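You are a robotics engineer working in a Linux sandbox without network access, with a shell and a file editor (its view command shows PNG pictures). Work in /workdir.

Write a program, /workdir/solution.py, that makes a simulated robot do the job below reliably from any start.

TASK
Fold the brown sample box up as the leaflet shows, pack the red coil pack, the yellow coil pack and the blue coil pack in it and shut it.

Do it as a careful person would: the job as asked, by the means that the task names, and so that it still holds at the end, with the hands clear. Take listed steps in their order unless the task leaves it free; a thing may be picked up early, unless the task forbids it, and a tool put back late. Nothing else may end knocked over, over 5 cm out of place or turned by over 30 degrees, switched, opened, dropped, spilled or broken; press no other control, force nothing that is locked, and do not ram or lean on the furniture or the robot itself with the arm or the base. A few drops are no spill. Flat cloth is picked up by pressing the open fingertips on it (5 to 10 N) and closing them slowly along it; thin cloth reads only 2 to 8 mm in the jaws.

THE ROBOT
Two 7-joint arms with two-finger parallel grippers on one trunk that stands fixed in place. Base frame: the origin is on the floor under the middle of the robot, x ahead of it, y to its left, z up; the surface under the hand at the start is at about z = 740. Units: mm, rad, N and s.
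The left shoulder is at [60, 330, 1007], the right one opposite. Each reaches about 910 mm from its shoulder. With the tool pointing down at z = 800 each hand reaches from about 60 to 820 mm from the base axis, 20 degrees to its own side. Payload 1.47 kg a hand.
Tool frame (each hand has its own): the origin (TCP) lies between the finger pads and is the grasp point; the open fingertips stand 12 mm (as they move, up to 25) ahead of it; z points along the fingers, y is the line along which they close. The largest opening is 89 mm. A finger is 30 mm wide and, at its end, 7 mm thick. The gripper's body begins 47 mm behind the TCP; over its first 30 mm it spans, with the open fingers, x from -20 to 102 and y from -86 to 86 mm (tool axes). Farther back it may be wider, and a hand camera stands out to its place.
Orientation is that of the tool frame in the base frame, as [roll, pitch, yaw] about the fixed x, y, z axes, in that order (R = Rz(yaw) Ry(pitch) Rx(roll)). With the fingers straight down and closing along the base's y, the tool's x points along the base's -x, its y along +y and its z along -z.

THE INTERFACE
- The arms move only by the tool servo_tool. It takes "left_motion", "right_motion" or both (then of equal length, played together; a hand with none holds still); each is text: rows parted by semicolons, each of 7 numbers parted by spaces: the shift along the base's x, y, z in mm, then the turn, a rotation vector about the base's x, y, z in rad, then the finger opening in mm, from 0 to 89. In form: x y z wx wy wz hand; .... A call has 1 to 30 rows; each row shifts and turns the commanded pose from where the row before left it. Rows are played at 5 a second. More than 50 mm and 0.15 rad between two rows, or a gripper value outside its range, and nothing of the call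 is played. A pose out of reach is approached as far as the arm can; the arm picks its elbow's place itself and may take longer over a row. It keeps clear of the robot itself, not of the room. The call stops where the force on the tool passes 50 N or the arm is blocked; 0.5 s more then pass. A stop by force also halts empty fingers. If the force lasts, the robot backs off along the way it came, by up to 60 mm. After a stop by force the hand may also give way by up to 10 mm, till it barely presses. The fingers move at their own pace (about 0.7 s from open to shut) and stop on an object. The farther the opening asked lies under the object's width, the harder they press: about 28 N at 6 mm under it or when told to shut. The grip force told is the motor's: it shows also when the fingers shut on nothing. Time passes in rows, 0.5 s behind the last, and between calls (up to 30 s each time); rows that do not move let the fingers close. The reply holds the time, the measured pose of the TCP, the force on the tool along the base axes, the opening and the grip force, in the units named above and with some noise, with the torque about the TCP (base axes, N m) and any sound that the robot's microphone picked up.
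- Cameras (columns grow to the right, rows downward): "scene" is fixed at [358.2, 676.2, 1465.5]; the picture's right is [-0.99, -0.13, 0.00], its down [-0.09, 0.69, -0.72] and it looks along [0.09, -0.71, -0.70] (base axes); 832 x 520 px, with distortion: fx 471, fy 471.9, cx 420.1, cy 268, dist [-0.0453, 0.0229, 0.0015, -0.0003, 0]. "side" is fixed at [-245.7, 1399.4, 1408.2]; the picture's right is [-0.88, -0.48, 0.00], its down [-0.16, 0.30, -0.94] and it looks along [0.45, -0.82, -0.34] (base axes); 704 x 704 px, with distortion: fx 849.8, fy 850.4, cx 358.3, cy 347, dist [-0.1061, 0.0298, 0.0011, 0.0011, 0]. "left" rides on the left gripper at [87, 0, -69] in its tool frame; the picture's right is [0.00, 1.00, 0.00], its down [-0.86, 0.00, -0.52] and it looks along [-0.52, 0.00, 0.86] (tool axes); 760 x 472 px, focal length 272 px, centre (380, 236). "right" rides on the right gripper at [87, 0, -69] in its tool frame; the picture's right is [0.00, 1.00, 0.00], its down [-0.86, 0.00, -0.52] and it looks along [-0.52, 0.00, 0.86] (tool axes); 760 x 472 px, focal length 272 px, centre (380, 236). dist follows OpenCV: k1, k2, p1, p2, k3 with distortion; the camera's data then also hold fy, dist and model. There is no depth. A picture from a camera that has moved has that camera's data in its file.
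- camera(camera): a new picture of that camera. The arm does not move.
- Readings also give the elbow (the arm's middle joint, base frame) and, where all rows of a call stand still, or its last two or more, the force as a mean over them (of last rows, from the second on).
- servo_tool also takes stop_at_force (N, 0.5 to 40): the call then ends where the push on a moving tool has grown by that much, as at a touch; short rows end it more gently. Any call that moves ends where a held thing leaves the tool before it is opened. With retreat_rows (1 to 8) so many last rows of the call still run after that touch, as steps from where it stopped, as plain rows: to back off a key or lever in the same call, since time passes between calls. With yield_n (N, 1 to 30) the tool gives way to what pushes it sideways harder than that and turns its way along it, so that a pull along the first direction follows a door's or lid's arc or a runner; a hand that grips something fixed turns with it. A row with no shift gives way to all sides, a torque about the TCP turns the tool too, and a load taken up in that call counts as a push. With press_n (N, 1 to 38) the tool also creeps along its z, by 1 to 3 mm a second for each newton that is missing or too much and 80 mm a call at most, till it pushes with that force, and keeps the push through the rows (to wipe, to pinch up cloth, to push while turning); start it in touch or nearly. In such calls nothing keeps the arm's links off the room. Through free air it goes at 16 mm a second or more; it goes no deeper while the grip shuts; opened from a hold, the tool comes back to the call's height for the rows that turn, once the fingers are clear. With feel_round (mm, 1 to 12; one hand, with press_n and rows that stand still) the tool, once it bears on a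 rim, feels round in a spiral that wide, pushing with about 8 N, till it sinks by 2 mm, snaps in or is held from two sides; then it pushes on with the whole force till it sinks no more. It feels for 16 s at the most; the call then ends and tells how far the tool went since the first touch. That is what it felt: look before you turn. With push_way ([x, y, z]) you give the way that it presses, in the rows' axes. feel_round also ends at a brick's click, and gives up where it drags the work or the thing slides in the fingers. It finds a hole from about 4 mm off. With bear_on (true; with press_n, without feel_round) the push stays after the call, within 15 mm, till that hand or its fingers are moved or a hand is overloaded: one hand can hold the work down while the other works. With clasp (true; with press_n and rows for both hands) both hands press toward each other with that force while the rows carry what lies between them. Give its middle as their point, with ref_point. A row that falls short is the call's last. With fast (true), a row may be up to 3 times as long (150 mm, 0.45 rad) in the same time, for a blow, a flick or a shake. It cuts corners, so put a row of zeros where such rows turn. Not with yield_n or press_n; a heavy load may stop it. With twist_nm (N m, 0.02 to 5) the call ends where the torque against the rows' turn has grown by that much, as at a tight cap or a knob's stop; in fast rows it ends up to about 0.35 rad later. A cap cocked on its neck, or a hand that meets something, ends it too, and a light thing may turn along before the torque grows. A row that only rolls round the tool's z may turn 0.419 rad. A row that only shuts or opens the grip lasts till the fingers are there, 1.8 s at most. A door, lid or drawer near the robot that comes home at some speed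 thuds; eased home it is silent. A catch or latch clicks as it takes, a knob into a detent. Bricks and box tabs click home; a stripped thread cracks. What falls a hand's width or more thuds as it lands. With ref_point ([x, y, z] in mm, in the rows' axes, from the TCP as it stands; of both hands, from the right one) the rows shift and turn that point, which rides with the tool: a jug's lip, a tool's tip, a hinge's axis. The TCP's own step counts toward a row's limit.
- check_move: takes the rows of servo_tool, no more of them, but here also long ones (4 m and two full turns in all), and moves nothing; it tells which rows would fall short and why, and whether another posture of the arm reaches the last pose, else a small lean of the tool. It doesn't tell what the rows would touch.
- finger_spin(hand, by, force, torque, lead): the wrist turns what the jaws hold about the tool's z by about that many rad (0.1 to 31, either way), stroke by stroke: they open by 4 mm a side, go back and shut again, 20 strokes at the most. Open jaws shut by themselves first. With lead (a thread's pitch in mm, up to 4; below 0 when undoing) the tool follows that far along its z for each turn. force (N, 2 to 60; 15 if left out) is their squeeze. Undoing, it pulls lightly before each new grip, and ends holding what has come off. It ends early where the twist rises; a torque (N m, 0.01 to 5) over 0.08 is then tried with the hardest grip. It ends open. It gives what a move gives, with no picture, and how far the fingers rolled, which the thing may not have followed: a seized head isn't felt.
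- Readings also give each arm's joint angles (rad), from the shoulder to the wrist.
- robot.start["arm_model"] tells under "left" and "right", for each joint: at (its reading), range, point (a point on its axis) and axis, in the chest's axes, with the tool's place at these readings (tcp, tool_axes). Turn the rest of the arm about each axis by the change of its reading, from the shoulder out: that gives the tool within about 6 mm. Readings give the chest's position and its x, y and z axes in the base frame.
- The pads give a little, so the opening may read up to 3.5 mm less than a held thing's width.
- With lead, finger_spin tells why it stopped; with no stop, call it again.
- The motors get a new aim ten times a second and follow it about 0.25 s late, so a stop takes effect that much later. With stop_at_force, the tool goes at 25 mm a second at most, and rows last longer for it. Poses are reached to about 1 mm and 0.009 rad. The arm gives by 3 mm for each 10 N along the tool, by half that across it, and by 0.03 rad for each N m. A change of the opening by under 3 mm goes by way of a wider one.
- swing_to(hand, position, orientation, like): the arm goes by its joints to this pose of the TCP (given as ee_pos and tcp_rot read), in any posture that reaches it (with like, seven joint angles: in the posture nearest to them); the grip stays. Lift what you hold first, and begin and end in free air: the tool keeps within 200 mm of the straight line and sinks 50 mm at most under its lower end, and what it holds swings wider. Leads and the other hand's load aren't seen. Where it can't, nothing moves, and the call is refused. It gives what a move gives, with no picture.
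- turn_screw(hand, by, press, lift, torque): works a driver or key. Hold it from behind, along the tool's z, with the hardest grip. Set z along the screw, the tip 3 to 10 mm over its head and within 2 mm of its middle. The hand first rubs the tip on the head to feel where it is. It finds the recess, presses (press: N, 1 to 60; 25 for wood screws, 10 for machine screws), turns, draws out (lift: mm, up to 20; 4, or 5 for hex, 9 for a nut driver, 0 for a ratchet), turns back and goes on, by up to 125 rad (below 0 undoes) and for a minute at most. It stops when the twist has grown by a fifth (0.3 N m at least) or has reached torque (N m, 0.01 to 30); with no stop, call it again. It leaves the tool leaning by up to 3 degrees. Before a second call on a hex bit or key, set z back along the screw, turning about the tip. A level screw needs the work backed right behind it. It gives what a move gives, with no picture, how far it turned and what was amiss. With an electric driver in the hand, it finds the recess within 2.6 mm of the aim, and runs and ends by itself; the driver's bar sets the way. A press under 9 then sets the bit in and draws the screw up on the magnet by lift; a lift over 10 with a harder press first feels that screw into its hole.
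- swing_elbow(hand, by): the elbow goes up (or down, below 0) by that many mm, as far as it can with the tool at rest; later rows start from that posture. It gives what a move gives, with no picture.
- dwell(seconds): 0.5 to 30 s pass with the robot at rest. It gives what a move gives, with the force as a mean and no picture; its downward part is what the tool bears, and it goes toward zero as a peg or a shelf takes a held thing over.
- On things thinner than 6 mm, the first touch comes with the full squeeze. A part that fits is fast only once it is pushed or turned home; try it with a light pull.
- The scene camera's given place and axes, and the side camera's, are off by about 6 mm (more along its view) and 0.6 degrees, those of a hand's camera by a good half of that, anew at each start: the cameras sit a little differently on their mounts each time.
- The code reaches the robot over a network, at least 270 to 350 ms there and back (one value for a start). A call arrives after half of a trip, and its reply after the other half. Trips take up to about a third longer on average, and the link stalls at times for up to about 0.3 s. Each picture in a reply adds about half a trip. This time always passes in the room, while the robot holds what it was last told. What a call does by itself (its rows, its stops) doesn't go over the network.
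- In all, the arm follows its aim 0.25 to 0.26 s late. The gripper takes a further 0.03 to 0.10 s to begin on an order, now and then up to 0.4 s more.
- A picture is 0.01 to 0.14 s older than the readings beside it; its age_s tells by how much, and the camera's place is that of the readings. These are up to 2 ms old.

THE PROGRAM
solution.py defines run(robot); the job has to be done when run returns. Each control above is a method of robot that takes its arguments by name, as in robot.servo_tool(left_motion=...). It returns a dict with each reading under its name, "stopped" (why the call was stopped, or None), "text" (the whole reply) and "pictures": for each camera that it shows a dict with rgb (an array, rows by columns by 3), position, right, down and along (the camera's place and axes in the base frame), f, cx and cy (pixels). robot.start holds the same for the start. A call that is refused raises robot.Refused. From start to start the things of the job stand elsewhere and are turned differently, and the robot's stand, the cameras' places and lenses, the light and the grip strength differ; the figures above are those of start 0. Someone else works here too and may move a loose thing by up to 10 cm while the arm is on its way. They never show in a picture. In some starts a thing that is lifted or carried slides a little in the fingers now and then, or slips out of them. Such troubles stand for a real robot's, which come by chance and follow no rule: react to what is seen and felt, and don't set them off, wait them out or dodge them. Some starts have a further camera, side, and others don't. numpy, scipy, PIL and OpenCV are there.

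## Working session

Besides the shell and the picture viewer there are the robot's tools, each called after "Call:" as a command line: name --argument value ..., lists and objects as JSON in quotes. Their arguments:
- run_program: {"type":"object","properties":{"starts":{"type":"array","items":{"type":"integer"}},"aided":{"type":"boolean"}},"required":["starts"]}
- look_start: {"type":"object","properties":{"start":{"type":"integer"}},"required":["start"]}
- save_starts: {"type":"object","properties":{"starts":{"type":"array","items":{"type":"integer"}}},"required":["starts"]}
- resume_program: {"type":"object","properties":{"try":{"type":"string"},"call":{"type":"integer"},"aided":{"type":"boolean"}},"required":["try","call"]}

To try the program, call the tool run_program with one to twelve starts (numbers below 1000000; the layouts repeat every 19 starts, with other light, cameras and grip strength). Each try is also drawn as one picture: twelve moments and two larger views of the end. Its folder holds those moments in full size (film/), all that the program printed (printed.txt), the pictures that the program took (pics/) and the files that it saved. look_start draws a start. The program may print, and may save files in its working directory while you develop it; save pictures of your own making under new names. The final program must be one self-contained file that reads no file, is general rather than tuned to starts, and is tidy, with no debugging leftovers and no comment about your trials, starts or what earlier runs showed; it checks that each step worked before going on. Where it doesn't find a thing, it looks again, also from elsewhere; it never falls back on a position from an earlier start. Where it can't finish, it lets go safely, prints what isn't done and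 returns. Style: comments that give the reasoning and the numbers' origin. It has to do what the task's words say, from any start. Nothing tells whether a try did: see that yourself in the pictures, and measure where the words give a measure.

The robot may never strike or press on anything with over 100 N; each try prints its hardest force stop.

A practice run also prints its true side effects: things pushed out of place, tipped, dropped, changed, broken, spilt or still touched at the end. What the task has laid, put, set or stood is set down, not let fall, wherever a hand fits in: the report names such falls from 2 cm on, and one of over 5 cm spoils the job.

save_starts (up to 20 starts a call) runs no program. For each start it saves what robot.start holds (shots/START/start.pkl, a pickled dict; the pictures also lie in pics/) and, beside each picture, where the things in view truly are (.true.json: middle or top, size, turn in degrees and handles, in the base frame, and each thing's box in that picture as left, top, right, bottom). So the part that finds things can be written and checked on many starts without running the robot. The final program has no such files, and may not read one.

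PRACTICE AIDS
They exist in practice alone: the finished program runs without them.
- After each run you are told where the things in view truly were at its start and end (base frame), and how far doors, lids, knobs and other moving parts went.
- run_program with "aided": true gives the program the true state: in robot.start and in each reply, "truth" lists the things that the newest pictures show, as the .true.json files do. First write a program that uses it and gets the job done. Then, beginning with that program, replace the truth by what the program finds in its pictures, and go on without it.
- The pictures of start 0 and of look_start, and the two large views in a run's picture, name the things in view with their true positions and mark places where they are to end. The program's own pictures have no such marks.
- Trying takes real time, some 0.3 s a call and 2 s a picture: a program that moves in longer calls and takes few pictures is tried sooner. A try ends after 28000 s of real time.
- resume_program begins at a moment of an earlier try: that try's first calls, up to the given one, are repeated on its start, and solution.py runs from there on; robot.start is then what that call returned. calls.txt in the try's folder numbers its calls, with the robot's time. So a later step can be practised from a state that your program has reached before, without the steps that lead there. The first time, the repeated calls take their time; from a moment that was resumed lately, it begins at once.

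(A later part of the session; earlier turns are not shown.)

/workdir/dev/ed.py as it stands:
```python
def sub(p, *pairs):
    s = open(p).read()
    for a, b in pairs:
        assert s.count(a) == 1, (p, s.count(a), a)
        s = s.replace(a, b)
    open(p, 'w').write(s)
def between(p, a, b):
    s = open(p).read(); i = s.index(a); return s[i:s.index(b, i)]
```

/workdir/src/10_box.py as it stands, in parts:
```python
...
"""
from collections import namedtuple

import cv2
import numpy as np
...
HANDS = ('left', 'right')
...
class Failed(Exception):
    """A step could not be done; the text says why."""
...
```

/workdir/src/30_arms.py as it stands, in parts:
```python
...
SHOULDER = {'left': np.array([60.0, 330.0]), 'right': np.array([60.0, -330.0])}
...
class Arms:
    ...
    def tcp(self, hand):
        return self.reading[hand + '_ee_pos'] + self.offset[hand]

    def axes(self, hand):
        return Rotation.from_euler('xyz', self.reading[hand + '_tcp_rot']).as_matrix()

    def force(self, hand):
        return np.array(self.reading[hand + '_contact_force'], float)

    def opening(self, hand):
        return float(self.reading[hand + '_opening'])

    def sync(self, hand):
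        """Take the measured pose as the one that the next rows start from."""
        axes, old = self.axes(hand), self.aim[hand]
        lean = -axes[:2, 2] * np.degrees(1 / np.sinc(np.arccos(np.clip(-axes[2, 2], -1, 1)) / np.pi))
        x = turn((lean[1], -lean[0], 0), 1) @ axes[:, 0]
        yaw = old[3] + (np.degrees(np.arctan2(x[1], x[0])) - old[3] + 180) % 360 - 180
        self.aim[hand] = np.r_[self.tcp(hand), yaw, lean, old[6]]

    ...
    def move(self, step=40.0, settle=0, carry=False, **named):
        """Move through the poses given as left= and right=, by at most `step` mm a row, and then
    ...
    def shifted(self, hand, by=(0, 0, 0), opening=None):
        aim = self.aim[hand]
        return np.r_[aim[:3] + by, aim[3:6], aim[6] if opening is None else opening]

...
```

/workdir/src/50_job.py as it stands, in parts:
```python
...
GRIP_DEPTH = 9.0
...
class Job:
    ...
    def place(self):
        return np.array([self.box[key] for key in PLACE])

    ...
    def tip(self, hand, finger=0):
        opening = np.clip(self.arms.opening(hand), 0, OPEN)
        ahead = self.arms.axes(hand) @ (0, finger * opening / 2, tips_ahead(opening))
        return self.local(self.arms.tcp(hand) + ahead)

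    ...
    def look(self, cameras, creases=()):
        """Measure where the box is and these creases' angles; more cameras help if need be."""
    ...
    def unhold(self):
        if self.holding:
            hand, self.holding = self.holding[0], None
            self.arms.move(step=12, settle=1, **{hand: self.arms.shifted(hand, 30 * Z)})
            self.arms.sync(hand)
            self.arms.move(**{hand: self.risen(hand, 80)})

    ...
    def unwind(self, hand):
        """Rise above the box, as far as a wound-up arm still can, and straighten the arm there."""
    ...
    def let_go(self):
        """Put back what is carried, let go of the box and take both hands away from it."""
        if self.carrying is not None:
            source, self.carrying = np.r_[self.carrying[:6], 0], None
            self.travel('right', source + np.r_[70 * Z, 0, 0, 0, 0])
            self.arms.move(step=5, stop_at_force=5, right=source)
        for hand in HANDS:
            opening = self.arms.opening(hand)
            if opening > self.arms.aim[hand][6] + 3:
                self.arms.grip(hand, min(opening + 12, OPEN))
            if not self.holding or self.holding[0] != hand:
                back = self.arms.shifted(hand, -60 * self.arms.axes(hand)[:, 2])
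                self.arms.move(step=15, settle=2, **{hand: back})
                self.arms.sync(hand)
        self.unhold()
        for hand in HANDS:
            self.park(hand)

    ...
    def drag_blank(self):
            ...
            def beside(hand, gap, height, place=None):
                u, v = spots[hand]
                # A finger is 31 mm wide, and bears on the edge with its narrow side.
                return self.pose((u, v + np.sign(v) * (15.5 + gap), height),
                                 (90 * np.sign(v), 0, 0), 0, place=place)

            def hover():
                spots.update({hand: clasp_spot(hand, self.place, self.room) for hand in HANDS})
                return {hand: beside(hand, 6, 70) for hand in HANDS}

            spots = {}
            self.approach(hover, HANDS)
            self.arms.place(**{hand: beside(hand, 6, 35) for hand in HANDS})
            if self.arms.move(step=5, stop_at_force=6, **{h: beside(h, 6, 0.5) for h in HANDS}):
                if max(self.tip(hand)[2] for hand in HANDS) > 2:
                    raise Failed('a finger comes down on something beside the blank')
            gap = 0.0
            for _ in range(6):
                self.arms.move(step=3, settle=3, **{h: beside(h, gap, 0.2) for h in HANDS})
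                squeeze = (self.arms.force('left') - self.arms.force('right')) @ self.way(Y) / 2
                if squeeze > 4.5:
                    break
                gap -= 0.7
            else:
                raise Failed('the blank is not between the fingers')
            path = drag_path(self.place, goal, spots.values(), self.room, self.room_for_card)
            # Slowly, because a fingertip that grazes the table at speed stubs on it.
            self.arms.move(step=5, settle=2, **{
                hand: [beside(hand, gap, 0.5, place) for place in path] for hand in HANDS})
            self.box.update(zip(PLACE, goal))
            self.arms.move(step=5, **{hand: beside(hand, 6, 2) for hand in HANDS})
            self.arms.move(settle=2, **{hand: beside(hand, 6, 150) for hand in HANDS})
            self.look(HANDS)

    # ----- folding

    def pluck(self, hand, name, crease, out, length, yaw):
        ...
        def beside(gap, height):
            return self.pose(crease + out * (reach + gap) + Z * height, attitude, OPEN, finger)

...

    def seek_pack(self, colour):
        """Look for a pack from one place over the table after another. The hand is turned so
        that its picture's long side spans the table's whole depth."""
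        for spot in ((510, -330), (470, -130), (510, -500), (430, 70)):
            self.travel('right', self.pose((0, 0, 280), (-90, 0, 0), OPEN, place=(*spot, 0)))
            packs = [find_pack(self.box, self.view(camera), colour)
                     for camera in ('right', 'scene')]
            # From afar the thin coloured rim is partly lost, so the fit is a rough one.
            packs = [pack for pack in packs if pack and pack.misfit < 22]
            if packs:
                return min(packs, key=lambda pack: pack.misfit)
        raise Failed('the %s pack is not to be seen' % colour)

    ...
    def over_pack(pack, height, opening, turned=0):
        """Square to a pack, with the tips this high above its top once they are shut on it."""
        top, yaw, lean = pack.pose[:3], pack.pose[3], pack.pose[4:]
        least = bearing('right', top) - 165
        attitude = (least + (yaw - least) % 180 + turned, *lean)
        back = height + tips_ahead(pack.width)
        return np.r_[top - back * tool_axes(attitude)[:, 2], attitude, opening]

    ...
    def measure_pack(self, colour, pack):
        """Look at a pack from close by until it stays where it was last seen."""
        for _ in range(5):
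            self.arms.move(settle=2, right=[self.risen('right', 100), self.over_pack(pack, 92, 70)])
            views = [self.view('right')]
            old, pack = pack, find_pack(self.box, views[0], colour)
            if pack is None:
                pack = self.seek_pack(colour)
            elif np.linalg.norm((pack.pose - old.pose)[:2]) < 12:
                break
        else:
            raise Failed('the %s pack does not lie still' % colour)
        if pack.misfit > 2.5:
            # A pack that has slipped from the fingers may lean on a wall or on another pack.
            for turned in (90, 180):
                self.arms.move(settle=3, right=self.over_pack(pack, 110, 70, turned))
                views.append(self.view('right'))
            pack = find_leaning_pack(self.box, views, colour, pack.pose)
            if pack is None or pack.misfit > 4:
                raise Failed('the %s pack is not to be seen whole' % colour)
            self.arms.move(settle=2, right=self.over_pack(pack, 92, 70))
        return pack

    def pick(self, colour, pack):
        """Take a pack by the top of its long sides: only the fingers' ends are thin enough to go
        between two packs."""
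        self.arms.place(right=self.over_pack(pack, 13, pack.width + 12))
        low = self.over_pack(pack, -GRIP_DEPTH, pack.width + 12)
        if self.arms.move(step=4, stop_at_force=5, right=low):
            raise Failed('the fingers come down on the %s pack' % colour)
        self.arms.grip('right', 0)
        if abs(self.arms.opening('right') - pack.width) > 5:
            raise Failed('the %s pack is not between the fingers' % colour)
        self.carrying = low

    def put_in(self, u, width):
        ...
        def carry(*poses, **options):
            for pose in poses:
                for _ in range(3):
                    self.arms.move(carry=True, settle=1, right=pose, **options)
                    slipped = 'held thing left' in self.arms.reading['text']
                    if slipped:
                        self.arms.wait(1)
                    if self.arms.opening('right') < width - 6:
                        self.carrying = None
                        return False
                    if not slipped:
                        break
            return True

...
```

```bash
cd /workdir && cat > /tmp/e.py <<'EOF'
exec(open('dev/ed.py').read())
J='src/50_job.py'
sub(J,
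("""                if max(self.tip(hand)[2] for hand in HANDS) > 2:
""","""                if self.tip(max(HANDS, key=lambda h: self.arms.force(h)[2]))[2] > 2:
"""),
("""            self.arms.move(settle=2, **{hand: beside(hand, 6, 150) for hand in HANDS})
            self.look(HANDS)
""","""            self.arms.move(settle=2, **{hand: beside(hand, 6, 150) for hand in HANDS})
            self.look(HANDS)
            for hand in HANDS:
                self.unwind(hand)
"""),
("""                back = self.arms.shifted(hand, -60 * self.arms.axes(hand)[:, 2])
                self.arms.move(step=15, settle=2, **{hand: back})
                self.arms.sync(hand)
        self.unhold()
""","""                back = self.arms.shifted(hand, -60 * self.arms.axes(hand)[:, 2])
                with suppress(Failed):        # at the end of its reach, as far as it can
                    self.arms.move(step=15, settle=2, **{hand: back})
                self.arms.sync(hand)
        self.unhold()
"""),
("""    def seek_pack(self, colour):
        \"\"\"Look for a pack from one place over the table after another. The hand is turned so
        that its picture's long side spans the table's whole depth.\"\"\"
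        for spot in ((510, -330), (470, -130), (510, -500), (430, 70)):
""","""    def seek_pack(self, colour, *likely):
        \"\"\"Look for a pack from one place over the table after another, the likely ones first.
        The hand is turned so that its picture's long side spans the table's whole depth.\"\"\"
        for spot in (*likely, (510, -330), (470, -130), (510, -500), (430, 70)):
"""),
("""        attitude = (least + (yaw - least) % 180 + turned, *lean)
""","""        # The wrist, which reaches 700 mm, moves by up to 6.3 mm for each degree of lean.
        while np.hypot(*lean) > 1 and np.linalg.norm(top[:2] + 6.3 * lean - SHOULDER['right']) > 700:
            lean = 0.9 * lean
        attitude = (least + (yaw - least) % 180 + turned, *lean)
"""),
("        if pack.misfit > 2.5:\n","        if pack.misfit > 3.5:\n"),
("""        self.arms.place(right=self.over_pack(pack, 13, pack.width + 12))
        low = self.over_pack(pack, -GRIP_DEPTH, pack.width + 12)
        if self.arms.move(step=4, stop_at_force=5, right=low):
            raise Failed('the fingers come down on the %s pack' % colour)
""","""        for opening in pack.width + np.array([12, 6, 3]):       # narrower if a neighbour is near
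            self.arms.place(right=self.over_pack(pack, 13, opening))
            low = self.over_pack(pack, -GRIP_DEPTH, opening)
            if not self.arms.move(step=4, stop_at_force=5, right=low):
                break
        else:
            raise Failed('the fingers find no room beside the %s pack' % colour)
"""),
("""                    if self.arms.opening('right') < width - 6:
                        self.carrying = None
                        return False
""","""                    if self.arms.opening('right') < 5:
                        self.carrying = None
                        return False
                    if abs(self.arms.opening('right') - width) > 6:
                        raise Failed('the pack has turned in the fingers')
"""),
("""        for _ in range(5):
            pack = self.measure_pack(colour, self.seek_pack(colour))
""","""        for again in range(5):
            # One that has slipped or sits askew lies near where the hand has stopped.
            likely = [self.arms.tcp('right')[:2] - (0, 60)] if again else []
            pack = self.measure_pack(colour, self.seek_pack(colour, *likely))
"""),
)
sub('src/10_box.py',("from collections import namedtuple\n","from collections import namedtuple\nfrom contextlib import suppress\n"))
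EOF
python3 /tmp/e.py && ./mk.sh dev/harness.py && cp -r src dev/src_036
```

```text
1628 solution.py
```

Call:
run_program --starts '[101,102,103,104,105,106,107,108]' --aided false

```text
start 101: the program ran to its end; ended at 969 s after 474 calls; force stops 0; side effects: none; picture: runs/036_start101/film.png
truly, at the start (base frame, mm): brown sample box middle [419.0, 110.0, 741.0], turned -14.0 degrees; red coil pack middle [522.0, -280.0, 757.0], turned 45.0 degrees; brown sample box inside top [419.0, 111.0, 743.0], turned -14.0 degrees; yellow coil pack middle [477.0, -232.0, 757.0], turned 40.0 degrees; blue coil pack middle [432.0, -184.0, 757.0], turned 44.0 degrees; brown sample box right side middle [526.0, 83.0, 741.0], turned to 0.0 degrees (shut 90.0, open 0.0); brown sample box front wall middle [391.0, -3.0, 741.0], turned to -0.0 degrees (shut 90.0, open 0.0); brown sample box right front ear middle [497.0, -31.0, 741.0], turned to -0.0 degrees (shut 90.0, open 0.0); brown sample box wall top middle [384.0, -29.0, 741.0], turned to -0.0 degrees (shut 90.0, open 0.0); brown sample box back wall middle [447.0, 222.0, 741.0], turned to -0.0 degrees (shut 90.0, open 0.0); brown sample box right back ear middle [554.0, 195.0, 741.0], turned to 0.0 degrees (shut 90.0, open 0.0); brown sample box left side middle [311.0, 137.0, 741.0], turned to 0.0 degrees (shut 90.0, open 0.0); brown sample box inner wall middle [377.0, -55.0, 741.0], turned to 0.0 degrees (shut 90.0, open 0.0); sample board middle [477.0, -232.0, 743.0], turned 43.0 degrees; brown sample box left front ear middle [283.0, 23.0, 741.0], turned to -0.0 degrees (shut 90.0, open 0.0); brown sample box left back ear middle [340.0, 248.0, 741.0], turned to 0.0 degrees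 (shut 90.0, open 0.0)
truly, at the end (base frame, mm): brown sample box middle [424.0, 121.0, 741.0], turned 0.0 degrees; red coil pack middle [473.0, 128.0, 754.0], turned 90.0 degrees; brown sample box inside top [424.0, 123.0, 743.0], turned 0.0 degrees; yellow coil pack middle [425.0, 128.0, 754.0], turned 90.0 degrees; blue coil pack middle [378.0, 127.0, 754.0], turned 90.0 degrees; brown sample box wall top middle [424.0, 33.0, 790.0], turned to 85.8 degrees (shut 90.0, open 0.0); brown sample box front wall middle [424.0, 30.0, 766.0], turned to 89.4 degrees (shut 90.0, open 0.0); brown sample box inner wall middle [424.0, 37.0, 766.0], turned to 93.3 degrees (shut 90.0, open 0.0); brown sample box lid flap middle [424.0, 41.0, 763.0], turned to 85.0 degrees (shut 90.0, open 0.0); brown sample box right front ear middle [482.0, 33.0, 766.0], turned to 89.6 degrees (shut 90.0, open 0.0); brown sample box left front ear middle [367.0, 33.0, 766.0], turned to 89.6 degrees (shut 90.0, open 0.0); brown sample box lid middle [424.0, 129.0, 786.0], turned to 94.7 degrees (shut 90.0, open 0.0); brown sample box right side middle [511.0, 122.0, 766.0], turned to 89.6 degrees (shut 90.0, open 0.0); brown sample box right lid wing middle [507.0, 126.0, 767.0], turned to 87.8 degrees (shut 90.0, open 0.0); brown sample box left side middle [338.0, 121.0, 766.0], turned to 89.7 degrees (shut 90.0, open 0.0); brown sample box left lid wing middle [342.0, 126.0, 767.0], turned to 88.0 degrees (shut 90.0, open 0.0)
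truly, parts that move: brown sample box right side turns from 90 (shut) to 0 (open) degrees: 0 at the start, 0 to 145.4 on the way, 89.6 at the end; brown sample box front wall turns from 90 (shut) to 0 (open) degrees: -0 at the start, -0.1 to 90.6 on the way, 89.4 at the end; brown sample box right front ear turns from 90 (shut) to 0 (open) degrees: -0 at the start, -25.8 to 137.9 on the way, 89.6 at the end; brown sample box wall top turns from 90 (shut) to 0 (open) degrees: -0 at the start, -0 to 97.5 on the way, 85.8 at the end; brown sample box back wall turns from 90 (shut) to 0 (open) degrees: -0 at the start, -0 to 90.5 on the way, 87.5 at the end; brown sample box right back ear turns from 90 (shut) to 0 (open) degrees: 0 at the start, -25.8 to 139.4 on the way, 89.4 at the end; brown sample box left side turns from 90 (shut) to 0 (open) degrees: 0 at the start, 0 to 156.9 on the way, 89.7 at the end; brown sample box inner wall turns from 90 (shut) to 0 (open) degrees: 0 at the start, 0 to 109.8 on the way, 93.3 at the end
The box is folded, packed and shut.
t=968

start 102: the program ran to its end; ended at 1032 s after 475 calls; force stops 0; side effects: none; picture: runs/036_start102/film.png
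truly, at the start (base frame, mm): brown sample box middle [439.0, 64.0, 741.0], turned -12.0 degrees; red coil pack middle [600.0, -359.0, 757.0], turned -2.0 degrees; brown sample box inside top [439.0, 66.0, 743.0], turned -12.0 degrees; yellow coil pack middle [606.0, -293.0, 757.0], turned -7.0 degrees; blue coil pack middle [611.0, -228.0, 757.0], turned -3.0 degrees; brown sample box right side middle [547.0, 41.0, 741.0], turned to 0.0 degrees (shut 90.0, open 0.0); brown sample box front wall middle [415.0, -50.0, 741.0], turned to -0.0 degrees (shut 90.0, open 0.0); sample board middle [606.0, -293.0, 743.0], turned -4.0 degrees; box leaflet middle [694.0, 94.0, 873.0], turned -96.0 degrees; brown sample box back wall middle [462.0, 177.0, 741.0], turned to -0.0 degrees (shut 90.0, open 0.0); brown sample box wall top middle [410.0, -76.0, 741.0], turned to -0.0 degrees (shut 90.0, open 0.0); brown sample box left side middle [330.0, 86.0, 741.0], turned to 0.0 degrees (shut 90.0, open 0.0); brown sample box right front ear middle [523.0, -74.0, 741.0], turned to -0.0 degrees (shut 90.0, open 0.0); brown sample box right back ear middle [570.0, 154.0, 741.0], turned to 0.0 degrees (shut 90.0, open 0.0); brown sample box inner wall middle [404.0, -103.0, 741.0], turned to 0.0 degrees (shut 90.0, open 0.0); brown sample box left front ear middle [307.0, -29.0, 741.0], turned to -0.0 degrees (shut 90.0, open 0.0)
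truly, at the end (base frame, mm): brown sample box middle [388.0, 139.0, 741.0], turned 0.0 degrees; red coil pack middle [435.0, 143.0, 754.0], turned -90.0 degrees; brown sample box inside top [388.0, 140.0, 743.0], turned 0.0 degrees; yellow coil pack middle [393.0, 143.0, 754.0], turned -90.0 degrees; blue coil pack middle [340.0, 142.0, 754.0], turned -90.0 degrees; brown sample box wall top middle [388.0, 50.0, 790.0], turned to 86.0 degrees (shut 90.0, open 0.0); brown sample box front wall middle [388.0, 47.0, 766.0], turned to 89.4 degrees (shut 90.0, open 0.0); brown sample box inner wall middle [388.0, 54.0, 766.0], turned to 93.1 degrees (shut 90.0, open 0.0); brown sample box lid flap middle [388.0, 58.0, 763.0], turned to 85.1 degrees (shut 90.0, open 0.0); brown sample box left front ear middle [331.0, 50.0, 766.0], turned to 89.6 degrees (shut 90.0, open 0.0); brown sample box right front ear middle [446.0, 50.0, 766.0], turned to 89.6 degrees (shut 90.0, open 0.0); brown sample box lid middle [388.0, 146.0, 786.0], turned to 94.6 degrees (shut 90.0, open 0.0); brown sample box left side middle [301.0, 138.0, 766.0], turned to 89.6 degrees (shut 90.0, open 0.0); brown sample box left lid wing middle [305.0, 143.0, 767.0], turned to 87.8 degrees (shut 90.0, open 0.0); brown sample box right side middle [475.0, 139.0, 766.0], turned to 89.6 degrees (shut 90.0, open 0.0); brown sample box right lid wing middle [471.0, 143.0, 767.0], turned to 87.8 degrees (shut 90.0, open 0.0)
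truly, parts that move: brown sample box right side turns from 90 (shut) to 0 (open) degrees: 0 at the start, 0 to 146.7 on the way, 89.6 at the end; brown sample box front wall turns from 90 (shut) to 0 (open) degrees: -0 at the start, -0.1 to 90.7 on the way, 89.4 at the end; brown sample box back wall turns from 90 (shut) to 0 (open) degrees: -0 at the start, -0 to 90.5 on the way, 87.6 at the end; brown sample box wall top turns from 90 (shut) to 0 (open) degrees: -0 at the start, -0 to 98.2 on the way, 86 at the end; brown sample box left side turns from 90 (shut) to 0 (open) degrees: 0 at the start, 0 to 156.2 on the way, 89.6 at the end; brown sample box right front ear turns from 90 (shut) to 0 (open) degrees: -0 at the start, -27.9 to 135.9 on the way, 89.6 at the end; brown sample box right back ear turns from 90 (shut) to 0 (open) degrees: 0 at the start, -27.9 to 137.7 on the way, 89.5 at the end; brown sample box inner wall turns from 90 (shut) to 0 (open) degrees: 0 at the start, 0 to 109.7 on the way, 93.1 at the end
The box is folded, packed and shut.
t=1030

start 103: the program ran to its end; ended at 1054 s after 503 calls; force stops 0; side effects: none; picture: runs/036_start103/film.png
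truly, at the start (base frame, mm): brown sample box middle [465.0, 137.0, 741.0], turned -14.0 degrees; red coil pack middle [527.0, -228.0, 757.0], turned -111.0 degrees; brown sample box inside top [465.0, 138.0, 743.0], turned -14.0 degrees; yellow coil pack middle [588.0, -254.0, 757.0], turned -116.0 degrees; blue coil pack middle [649.0, -279.0, 757.0], turned -112.0 degrees; brown sample box front wall middle [438.0, 24.0, 741.0], turned to -0.0 degrees (shut 90.0, open 0.0); brown sample box wall top middle [431.0, -3.0, 741.0], turned to -0.0 degrees (shut 90.0, open 0.0); brown sample box left side middle [357.0, 163.0, 741.0], turned to 0.0 degrees (shut 90.0, open 0.0); brown sample box right side middle [573.0, 111.0, 741.0], turned to 0.0 degrees (shut 90.0, open 0.0); brown sample box left front ear middle [330.0, 48.0, 741.0], turned to -0.0 degrees (shut 90.0, open 0.0); brown sample box inner wall middle [425.0, -29.0, 741.0], turned to 0.0 degrees (shut 90.0, open 0.0); brown sample box right front ear middle [545.0, -4.0, 741.0], turned to -0.0 degrees (shut 90.0, open 0.0); brown sample box back wall middle [492.0, 249.0, 741.0], turned to -0.0 degrees (shut 90.0, open 0.0); box leaflet middle [730.0, 96.0, 873.0], turned -95.0 degrees; brown sample box left back ear middle [385.0, 275.0, 741.0], turned to 0.0 degrees (shut 90.0, open 0.0); brown sample box right back ear middle [599.0, 223.0, 741.0], turned to 0.0 degrees (shut 90.0, open 0.0)
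truly, at the end (base frame, mm): brown sample box middle [422.0, 141.0, 741.0], turned 1.0 degrees; red coil pack middle [471.0, 148.0, 754.0], turned -89.0 degrees; brown sample box inside top [422.0, 142.0, 743.0], turned 1.0 degrees; yellow coil pack middle [420.0, 148.0, 754.0], turned -89.0 degrees; blue coil pack middle [374.0, 146.0, 754.0], turned -89.0 degrees; brown sample box wall top middle [424.0, 52.0, 790.0], turned to 87.5 degrees (shut 90.0, open 0.0); brown sample box front wall middle [424.0, 49.0, 766.0], turned to 89.4 degrees (shut 90.0, open 0.0); brown sample box inner wall middle [424.0, 56.0, 766.0], turned to 91.6 degrees (shut 90.0, open 0.0); brown sample box lid flap middle [424.0, 61.0, 763.0], turned to 85.0 degrees (shut 90.0, open 0.0); brown sample box left front ear middle [366.0, 51.0, 766.0], turned to 89.6 degrees (shut 90.0, open 0.0); brown sample box right front ear middle [481.0, 53.0, 766.0], turned to 89.6 degrees (shut 90.0, open 0.0); brown sample box lid middle [422.0, 148.0, 786.0], turned to 94.7 degrees (shut 90.0, open 0.0); brown sample box left side middle [336.0, 139.0, 766.0], turned to 89.9 degrees (shut 90.0, open 0.0); brown sample box right side middle [509.0, 142.0, 766.0], turned to 89.6 degrees (shut 90.0, open 0.0); brown sample box left lid wing middle [340.0, 144.0, 767.0], turned to 87.8 degrees (shut 90.0, open 0.0); brown sample box right lid wing middle [505.0, 147.0, 767.0], turned to 87.8 degrees (shut 90.0, open 0.0)
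truly, parts that move: brown sample box front wall turns from 90 (shut) to 0 (open) degrees: -0 at the start, -0.1 to 90.7 on the way, 89.4 at the end; brown sample box wall top turns from 90 (shut) to 0 (open) degrees: -0 at the start, -0 to 97.9 on the way, 87.5 at the end; brown sample box left side turns from 90 (shut) to 0 (open) degrees: 0 at the start, 0 to 157.5 on the way, 89.9 at the end; brown sample box right side turns from 90 (shut) to 0 (open) degrees: 0 at the start, 0 to 146.8 on the way, 89.6 at the end; brown sample box left front ear turns from 90 (shut) to 0 (open) degrees: -0 at the start, -67.8 to 140.7 on the way, 89.6 at the end; brown sample box inner wall turns from 90 (shut) to 0 (open) degrees: 0 at the start, 0 to 109.1 on the way, 91.6 at the end; brown sample box right front ear turns from 90 (shut) to 0 (open) degrees: -0 at the start, -27.9 to 136.4 on the way, 89.6 at the end; brown sample box back wall turns from 90 (shut) to 0 (open) degrees: -0 at the start, -0.1 to 90.5 on the way, 87.5 at the end
Could not slide the blank to where there is room: the blank is not between the fingers.
Could not pack the yellow coil pack: the fingers find no room beside the yellow pack.
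The box is folded, packed and shut.
t=1053

start 104: the program ran to its end; ended at 980 s after 472 calls; force stops 1, the hardest at 50 N; side effects: none; picture: runs/036_start104/film.png
truly, at the start (base frame, mm): brown sample box middle [468.0, 164.0, 741.0], turned 15.0 degrees; red coil pack middle [562.0, -100.0, 757.0], turned -143.0 degrees; brown sample box inside top [467.0, 166.0, 743.0], turned 15.0 degrees; yellow coil pack middle [600.0, -154.0, 757.0], turned -148.0 degrees; blue coil pack middle [638.0, -208.0, 757.0], turned -144.0 degrees; brown sample box back wall middle [439.0, 276.0, 741.0], turned to -0.0 degrees (shut 90.0, open 0.0); brown sample box right back ear middle [546.0, 303.0, 741.0], turned to 0.0 degrees (shut 90.0, open 0.0); brown sample box right side middle [575.0, 192.0, 741.0], turned to 0.0 degrees (shut 90.0, open 0.0); brown sample box left back ear middle [332.0, 248.0, 741.0], turned to 0.0 degrees (shut 90.0, open 0.0); brown sample box left side middle [360.0, 136.0, 741.0], turned to 0.0 degrees (shut 90.0, open 0.0); sample board middle [600.0, -154.0, 743.0], turned -145.0 degrees; brown sample box lid middle [411.0, 383.0, 741.0], turned to 0.0 degrees (shut 90.0, open 0.0); brown sample box front wall middle [497.0, 52.0, 741.0], turned to -0.0 degrees (shut 90.0, open 0.0); brown sample box right lid wing middle [507.0, 412.0, 741.0], turned to 0.0 degrees (shut 90.0, open 0.0); brown sample box inner wall middle [510.0, -1.0, 741.0], turned to 0.0 degrees (shut 90.0, open 0.0); brown sample box left front ear middle [390.0, 23.0, 741.0], turned to -0.0 degrees (shut 90.0, open 0.0)
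truly, at the end (base frame, mm): brown sample box middle [457.0, 150.0, 741.0], turned -1.0 degrees; red coil pack middle [506.0, 155.0, 754.0], turned 89.0 degrees; brown sample box inside top [457.0, 151.0, 743.0], turned -1.0 degrees; yellow coil pack middle [461.0, 155.0, 754.0], turned 90.0 degrees; blue coil pack middle [409.0, 157.0, 754.0], turned -91.0 degrees; brown sample box wall top middle [456.0, 61.0, 790.0], turned to 85.8 degrees (shut 90.0, open 0.0); brown sample box front wall middle [456.0, 58.0, 766.0], turned to 89.4 degrees (shut 90.0, open 0.0); brown sample box inner wall middle [456.0, 65.0, 766.0], turned to 93.3 degrees (shut 90.0, open 0.0); brown sample box lid flap middle [456.0, 70.0, 763.0], turned to 85.1 degrees (shut 90.0, open 0.0); brown sample box right front ear middle [513.0, 61.0, 766.0], turned to 89.6 degrees (shut 90.0, open 0.0); brown sample box left front ear middle [399.0, 62.0, 766.0], turned to 89.6 degrees (shut 90.0, open 0.0); brown sample box lid middle [457.0, 157.0, 786.0], turned to 94.6 degrees (shut 90.0, open 0.0); brown sample box right side middle [544.0, 149.0, 766.0], turned to 89.6 degrees (shut 90.0, open 0.0); brown sample box left side middle [370.0, 151.0, 766.0], turned to 89.6 degrees (shut 90.0, open 0.0); brown sample box right lid wing middle [540.0, 153.0, 767.0], turned to 87.8 degrees (shut 90.0, open 0.0); brown sample box left lid wing middle [375.0, 155.0, 767.0], turned to 88.4 degrees (shut 90.0, open 0.0)
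truly, parts that move: brown sample box back wall turns from 90 (shut) to 0 (open) degrees: -0 at the start, -0 to 90.6 on the way, 87.6 at the end; brown sample box right back ear turns from 90 (shut) to 0 (open) degrees: 0 at the start, -22.2 to 139.3 on the way, 89.4 at the end; brown sample box right side turns from 90 (shut) to 0 (open) degrees: 0 at the start, 0 to 144.2 on the way, 89.6 at the end; brown sample box left back ear turns from 90 (shut) to 0 (open) degrees: 0 at the start, -60.8 to 138.1 on the way, 89.4 at the end; brown sample box left side turns from 90 (shut) to 0 (open) degrees: 0 at the start, 0 to 155.3 on the way, 89.6 at the end; brown sample box lid turns from 90 (shut) to 0 (open) degrees: 0 at the start, -1.4 to 94.7 on the way, 94.6 at the end; brown sample box front wall turns from 90 (shut) to 0 (open) degrees: -0 at the start, -0.1 to 90.7 on the way, 89.4 at the end; brown sample box right lid wing turns from 90 (shut) to 0 (open) degrees: 0 at the start, 0 to 145.3 on the way, 87.8 at the end
Could not slide the blank to where there is room: the hand ran against something.
The box is folded, packed and shut.
t=979

start 105: the program ran to its end; ended at 989 s after 463 calls; force stops 0; side effects: none; picture: runs/036_start105/film.png
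truly, at the start (base frame, mm): brown sample box middle [550.0, 43.0, 741.0], turned 29.0 degrees; red coil pack middle [444.0, -302.0, 757.0], turned -13.0 degrees; brown sample box inside top [549.0, 44.0, 743.0], turned 29.0 degrees; yellow coil pack middle [461.0, -238.0, 757.0], turned -18.0 degrees; blue coil pack middle [478.0, -175.0, 757.0], turned -14.0 degrees; sample board middle [461.0, -238.0, 743.0], turned -15.0 degrees; brown sample box left back ear middle [397.0, 89.0, 741.0], turned to 0.0 degrees (shut 90.0, open 0.0); brown sample box back wall middle [493.0, 144.0, 741.0], turned to -0.0 degrees (shut 90.0, open 0.0); brown sample box left side middle [454.0, -11.0, 741.0], turned to 0.0 degrees (shut 90.0, open 0.0); brown sample box left front ear middle [511.0, -114.0, 741.0], turned to -0.0 degrees (shut 90.0, open 0.0); brown sample box left lid wing middle [350.0, 193.0, 741.0], turned to 0.0 degrees (shut 90.0, open 0.0); brown sample box lid middle [439.0, 240.0, 741.0], turned to 0.0 degrees (shut 90.0, open 0.0); brown sample box right back ear middle [590.0, 197.0, 741.0], turned to 0.0 degrees (shut 90.0, open 0.0); brown sample box right side middle [647.0, 97.0, 741.0], turned to 0.0 degrees (shut 90.0, open 0.0); brown sample box front wall middle [607.0, -58.0, 741.0], turned to -0.0 degrees (shut 90.0, open 0.0); brown sample box inner wall middle [633.0, -106.0, 741.0], turned to 0.0 degrees (shut 90.0, open 0.0)
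truly, at the end (base frame, mm): brown sample box middle [469.0, 138.0, 741.0], turned 0.0 degrees; red coil pack middle [516.0, 143.0, 754.0], turned -89.0 degrees; brown sample box inside top [469.0, 140.0, 743.0], turned 0.0 degrees; yellow coil pack middle [476.0, 139.0, 754.0], turned -91.0 degrees; blue coil pack middle [422.0, 143.0, 754.0], turned -90.0 degrees; brown sample box wall top middle [470.0, 49.0, 790.0], turned to 86.9 degrees (shut 90.0, open 0.0); brown sample box front wall middle [470.0, 46.0, 766.0], turned to 89.4 degrees (shut 90.0, open 0.0); brown sample box inner wall middle [470.0, 53.0, 766.0], turned to 92.2 degrees (shut 90.0, open 0.0); brown sample box lid flap middle [470.0, 58.0, 763.0], turned to 85.1 degrees (shut 90.0, open 0.0); brown sample box left front ear middle [412.0, 49.0, 766.0], turned to 89.6 degrees (shut 90.0, open 0.0); brown sample box right front ear middle [527.0, 50.0, 766.0], turned to 89.6 degrees (shut 90.0, open 0.0); brown sample box lid middle [469.0, 145.0, 786.0], turned to 94.6 degrees (shut 90.0, open 0.0); brown sample box left side middle [383.0, 137.0, 766.0], turned to 89.7 degrees (shut 90.0, open 0.0); brown sample box left lid wing middle [387.0, 142.0, 767.0], turned to 87.8 degrees (shut 90.0, open 0.0); brown sample box right lid wing middle [550.0, 143.0, 767.0], turned to 93.3 degrees (shut 90.0, open 0.0); brown sample box right side middle [556.0, 138.0, 766.0], turned to 89.6 degrees (shut 90.0, open 0.0)
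truly, parts that move: brown sample box left back ear turns from 90 (shut) to 0 (open) degrees: 0 at the start, -56 to 140.2 on the way, 89.4 at the end; brown sample box back wall turns from 90 (shut) to 0 (open) degrees: -0 at the start, -0 to 90.5 on the way, 87.5 at the end; brown sample box left side turns from 90 (shut) to 0 (open) degrees: 0 at the start, 0 to 153.9 on the way, 89.7 at the end; brown sample box left front ear turns from 90 (shut) to 0 (open) degrees: -0 at the start, -56.1 to 139 on the way, 89.6 at the end; brown sample box left lid wing turns from 90 (shut) to 0 (open) degrees: 0 at the start, 0 to 148.4 on the way, 87.8 at the end; brown sample box lid turns from 90 (shut) to 0 (open) degrees: 0 at the start, -1.3 to 94.7 on the way, 94.6 at the end; brown sample box right back ear turns from 90 (shut) to 0 (open) degrees: 0 at the start, -27.9 to 137.3 on the way, 89.4 at the end; brown sample box right side turns from 90 (shut) to 0 (open) degrees: 0 at the start, 0 to 146.6 on the way, 89.6 at the end
The box is folded, packed and shut.
t=987

start 106: the program ran to its end; ended at 940 s after 463 calls; force stops 0; side effects: none; picture: runs/036_start106/film.png
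truly, at the start (base frame, mm): brown sample box middle [488.0, 240.0, 741.0], turned 33.0 degrees; red coil pack middle [402.0, -134.0, 757.0], turned -123.0 degrees; brown sample box inside top [487.0, 242.0, 743.0], turned 33.0 degrees; yellow coil pack middle [456.0, -172.0, 757.0], turned -128.0 degrees; blue coil pack middle [510.0, -210.0, 757.0], turned -124.0 degrees; sample board middle [456.0, -172.0, 743.0], turned -125.0 degrees; brown sample box left side middle [395.0, 180.0, 741.0], turned to 0.0 degrees (shut 90.0, open 0.0); brown sample box left front ear middle [458.0, 82.0, 741.0], turned to -0.0 degrees (shut 90.0, open 0.0); brown sample box left back ear middle [333.0, 277.0, 741.0], turned to 0.0 degrees (shut 90.0, open 0.0); brown sample box front wall middle [551.0, 143.0, 741.0], turned to -0.0 degrees (shut 90.0, open 0.0); brown sample box back wall middle [425.0, 338.0, 741.0], turned to -0.0 degrees (shut 90.0, open 0.0); brown sample box wall top middle [565.0, 120.0, 741.0], turned to -0.0 degrees (shut 90.0, open 0.0); brown sample box inner wall middle [580.0, 97.0, 741.0], turned to 0.0 degrees (shut 90.0, open 0.0); brown sample box right side middle [581.0, 300.0, 741.0], turned to 0.0 degrees (shut 90.0, open 0.0); brown sample box right front ear middle [644.0, 201.0, 741.0], turned to -0.0 degrees (shut 90.0, open 0.0); brown sample box right back ear middle [519.0, 397.0, 741.0], turned to 0.0 degrees (shut 90.0, open 0.0)
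truly, at the end (base frame, mm): brown sample box middle [439.0, 154.0, 741.0], turned -1.0 degrees; red coil pack middle [487.0, 159.0, 754.0], turned -91.0 degrees; brown sample box inside top [439.0, 156.0, 743.0], turned -1.0 degrees; yellow coil pack middle [440.0, 160.0, 754.0], turned -91.0 degrees; blue coil pack middle [394.0, 160.0, 754.0], turned -91.0 degrees; brown sample box wall top middle [438.0, 66.0, 790.0], turned to 84.9 degrees (shut 90.0, open 0.0); brown sample box front wall middle [438.0, 63.0, 766.0], turned to 89.4 degrees (shut 90.0, open 0.0); brown sample box inner wall middle [438.0, 70.0, 766.0], turned to 94.2 degrees (shut 90.0, open 0.0); brown sample box lid flap middle [438.0, 74.0, 763.0], turned to 86.9 degrees (shut 90.0, open 0.0); brown sample box right front ear middle [496.0, 65.0, 766.0], turned to 89.6 degrees (shut 90.0, open 0.0); brown sample box left front ear middle [381.0, 67.0, 766.0], turned to 89.6 degrees (shut 90.0, open 0.0); brown sample box lid middle [439.0, 160.0, 786.0], turned to 93.1 degrees (shut 90.0, open 0.0); brown sample box right lid wing middle [522.0, 157.0, 767.0], turned to 87.8 degrees (shut 90.0, open 0.0); brown sample box left lid wing middle [356.0, 158.0, 767.0], turned to 88.2 degrees (shut 90.0, open 0.0); brown sample box right side middle [526.0, 154.0, 766.0], turned to 89.5 degrees (shut 90.0, open 0.0); brown sample box left side middle [352.0, 155.0, 766.0], turned to 89.5 degrees (shut 90.0, open 0.0)
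truly, parts that move: brown sample box left side turns from 90 (shut) to 0 (open) degrees: 0 at the start, 0 to 152.3 on the way, 89.5 at the end; brown sample box left front ear turns from 90 (shut) to 0 (open) degrees: -0 at the start, -50.2 to 137.8 on the way, 89.6 at the end; brown sample box left back ear turns from 90 (shut) to 0 (open) degrees: 0 at the start, -50.2 to 139.8 on the way, 89.5 at the end; brown sample box front wall turns from 90 (shut) to 0 (open) degrees: -0 at the start, -0.1 to 90.7 on the way, 89.4 at the end; brown sample box back wall turns from 90 (shut) to 0 (open) degrees: -0 at the start, -0 to 90.6 on the way, 89.1 at the end; brown sample box wall top turns from 90 (shut) to 0 (open) degrees: -0 at the start, -0 to 98 on the way, 84.9 at the end; brown sample box inner wall turns from 90 (shut) to 0 (open) degrees: 0 at the start, 0 to 110.3 on the way, 94.2 at the end; brown sample box right side turns from 90 (shut) to 0 (open) degrees: 0 at the start, 0 to 145 on the way, 89.5 at the end
The box is folded, packed and shut.
t=939

start 107: the program ran to its end; ended at 1152 s after 543 calls; force stops 2, the hardest at 50 N; side effects: none; picture: runs/036_start107/film.png
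truly, at the start (base frame, mm): brown sample box middle [354.0, 6.0, 741.0], turned 9.0 degrees; red coil pack middle [447.0, -305.0, 757.0], turned 90.0 degrees; brown sample box inside top [354.0, 8.0, 743.0], turned 9.0 degrees; yellow coil pack middle [381.0, -302.0, 757.0], turned 85.0 degrees; blue coil pack middle [315.0, -299.0, 757.0], turned 89.0 degrees; sample board middle [381.0, -302.0, 743.0], turned 88.0 degrees; brown sample box front wall middle [372.0, -108.0, 741.0], turned to -0.0 degrees (shut 90.0, open 0.0); brown sample box right side middle [463.0, 24.0, 741.0], turned to 0.0 degrees (shut 90.0, open 0.0); brown sample box wall top middle [376.0, -135.0, 741.0], turned to -0.0 degrees (shut 90.0, open 0.0); brown sample box right front ear middle [481.0, -92.0, 741.0], turned to -0.0 degrees (shut 90.0, open 0.0); brown sample box inner wall middle [380.0, -162.0, 741.0], turned to 0.0 degrees (shut 90.0, open 0.0); brown sample box left side middle [245.0, -11.0, 741.0], turned to 0.0 degrees (shut 90.0, open 0.0); brown sample box back wall middle [336.0, 121.0, 741.0], turned to -0.0 degrees (shut 90.0, open 0.0); brown sample box left front ear middle [263.0, -127.0, 741.0], turned to -0.0 degrees (shut 90.0, open 0.0); brown sample box right back ear middle [445.0, 137.0, 741.0], turned to 0.0 degrees (shut 90.0, open 0.0); brown sample box left back ear middle [227.0, 103.0, 741.0], turned to 0.0 degrees (shut 90.0, open 0.0)
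truly, at the end (base frame, mm): brown sample box middle [375.0, 209.0, 741.0], turned -2.0 degrees; red coil pack middle [423.0, 214.0, 754.0], turned 88.0 degrees; brown sample box inside top [375.0, 211.0, 743.0], turned -2.0 degrees; yellow coil pack middle [376.0, 214.0, 754.0], turned 89.0 degrees; blue coil pack middle [331.0, 216.0, 754.0], turned 89.0 degrees; brown sample box wall top middle [373.0, 121.0, 790.0], turned to 83.6 degrees (shut 90.0, open 0.0); brown sample box front wall middle [373.0, 117.0, 766.0], turned to 89.4 degrees (shut 90.0, open 0.0); brown sample box inner wall middle [373.0, 125.0, 767.0], turned to 95.5 degrees (shut 90.0, open 0.0); brown sample box lid flap middle [373.0, 129.0, 763.0], turned to 85.0 degrees (shut 90.0, open 0.0); brown sample box right front ear middle [430.0, 119.0, 766.0], turned to 89.6 degrees (shut 90.0, open 0.0); brown sample box left front ear middle [316.0, 122.0, 765.0], turned to 89.6 degrees (shut 90.0, open 0.0); brown sample box lid middle [375.0, 216.0, 786.0], turned to 94.7 degrees (shut 90.0, open 0.0); brown sample box right side middle [462.0, 207.0, 766.0], turned to 89.6 degrees (shut 90.0, open 0.0); brown sample box right lid wing middle [458.0, 212.0, 767.0], turned to 87.8 degrees (shut 90.0, open 0.0); brown sample box left side middle [289.0, 212.0, 766.0], turned to 90.2 degrees (shut 90.0, open 0.0); brown sample box left lid wing middle [293.0, 216.0, 767.0], turned to 87.9 degrees (shut 90.0, open 0.0)
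truly, parts that move: brown sample box front wall turns from 90 (shut) to 0 (open) degrees: -0 at the start, -0.1 to 90.6 on the way, 89.4 at the end; brown sample box right side turns from 90 (shut) to 0 (open) degrees: 0 at the start, 0 to 144.4 on the way, 89.6 at the end; brown sample box wall top turns from 90 (shut) to 0 (open) degrees: -0 at the start, -0 to 97.9 on the way, 83.6 at the end; brown sample box right front ear turns from 90 (shut) to 0 (open) degrees: -0 at the start, -23 to 138.4 on the way, 89.6 at the end; brown sample box inner wall turns from 90 (shut) to 0 (open) degrees: 0 at the start, 0 to 110.3 on the way, 95.5 at the end; brown sample box left side turns from 90 (shut) to 0 (open) degrees: 0 at the start, 0 to 154.1 on the way, 90.2 at the end; brown sample box back wall turns from 90 (shut) to 0 (open) degrees: -0 at the start, -0.5 to 90.5 on the way, 87.5 at the end; brown sample box left front ear turns from 90 (shut) to 0 (open) degrees: -0 at the start, -56.5 to 138.8 on the way, 89.6 at the end
Could not fold the sides up: the hand ran against something.
Could not fold the front wall up and roll it over: the hand ran against something.
The box is folded, packed and shut.
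t=1150

start 108: the program ran to its end; ended at 984 s after 471 calls; force stops 0; side effects: none; picture: runs/036_start108/film.png
truly, at the start (base frame, mm): brown sample box middle [438.0, 199.0, 741.0], turned -13.0 degrees; red coil pack middle [455.0, -180.0, 757.0], turned -65.0 degrees; brown sample box inside top [438.0, 200.0, 743.0], turned -13.0 degrees; yellow coil pack middle [516.0, -154.0, 757.0], turned -70.0 degrees; blue coil pack middle [577.0, -128.0, 757.0], turned -66.0 degrees; sample board middle [516.0, -154.0, 743.0], turned -67.0 degrees; brown sample box left side middle [330.0, 224.0, 741.0], turned to 0.0 degrees (shut 90.0, open 0.0); brown sample box front wall middle [412.0, 86.0, 741.0], turned to -0.0 degrees (shut 90.0, open 0.0); brown sample box inner wall middle [399.0, 33.0, 741.0], turned to 0.0 degrees (shut 90.0, open 0.0); brown sample box right side middle [546.0, 174.0, 741.0], turned to 0.0 degrees (shut 90.0, open 0.0); brown sample box back wall middle [464.0, 312.0, 741.0], turned to -0.0 degrees (shut 90.0, open 0.0); brown sample box wall top middle [405.0, 59.0, 741.0], turned to -0.0 degrees (shut 90.0, open 0.0); brown sample box left front ear middle [304.0, 109.0, 741.0], turned to -0.0 degrees (shut 90.0, open 0.0); brown sample box left back ear middle [356.0, 336.0, 741.0], turned to 0.0 degrees (shut 90.0, open 0.0); brown sample box right front ear middle [519.0, 59.0, 741.0], turned to -0.0 degrees (shut 90.0, open 0.0); brown sample box right back ear middle [571.0, 286.0, 741.0], turned to 0.0 degrees (shut 90.0, open 0.0)
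truly, at the end (base frame, mm): brown sample box middle [421.0, 158.0, 741.0], turned 0.0 degrees; red coil pack middle [470.0, 166.0, 754.0], turned -89.0 degrees; brown sample box inside top [421.0, 159.0, 743.0], turned 0.0 degrees; yellow coil pack middle [420.0, 163.0, 754.0], turned -89.0 degrees; blue coil pack middle [374.0, 164.0, 754.0], turned -89.0 degrees; brown sample box wall top middle [421.0, 69.0, 790.0], turned to 86.0 degrees (shut 90.0, open 0.0); brown sample box front wall middle [422.0, 66.0, 766.0], turned to 89.4 degrees (shut 90.0, open 0.0); brown sample box inner wall middle [421.0, 73.0, 766.0], turned to 93.1 degrees (shut 90.0, open 0.0); brown sample box lid flap middle [421.0, 78.0, 763.0], turned to 85.1 degrees (shut 90.0, open 0.0); brown sample box right front ear middle [479.0, 70.0, 766.0], turned to 89.6 degrees (shut 90.0, open 0.0); brown sample box left front ear middle [364.0, 69.0, 766.0], turned to 89.6 degrees (shut 90.0, open 0.0); brown sample box lid middle [421.0, 165.0, 786.0], turned to 94.6 degrees (shut 90.0, open 0.0); brown sample box right side middle [507.0, 158.0, 766.0], turned to 89.6 degrees (shut 90.0, open 0.0); brown sample box right lid wing middle [503.0, 163.0, 767.0], turned to 87.8 degrees (shut 90.0, open 0.0); brown sample box left side middle [334.0, 157.0, 766.0], turned to 89.6 degrees (shut 90.0, open 0.0); brown sample box left lid wing middle [338.0, 162.0, 767.0], turned to 88.7 degrees (shut 90.0, open 0.0)
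truly, parts that move: brown sample box left side turns from 90 (shut) to 0 (open) degrees: 0 at the start, 0 to 154.4 on the way, 89.6 at the end; brown sample box front wall turns from 90 (shut) to 0 (open) degrees: -0 at the start, -0.1 to 90.7 on the way, 89.4 at the end; brown sample box inner wall turns from 90 (shut) to 0 (open) degrees: 0 at the start, 0 to 109.4 on the way, 93.1 at the end; brown sample box right side turns from 90 (shut) to 0 (open) degrees: 0 at the start, 0 to 146.6 on the way, 89.6 at the end; brown sample box back wall turns from 90 (shut) to 0 (open) degrees: -0 at the start, -0 to 90.5 on the way, 87.6 at the end; brown sample box wall top turns from 90 (shut) to 0 (open) degrees: -0 at the start, -0 to 98.1 on the way, 86 at the end; brown sample box left front ear turns from 90 (shut) to 0 (open) degrees: -0 at the start, -57.7 to 139.6 on the way, 89.6 at the end; brown sample box left back ear turns from 90 (shut) to 0 (open) degrees: 0 at the start, -57.6 to 138.6 on the way, 89.4 at the end
The box is folded, packed and shut.
t=982
```

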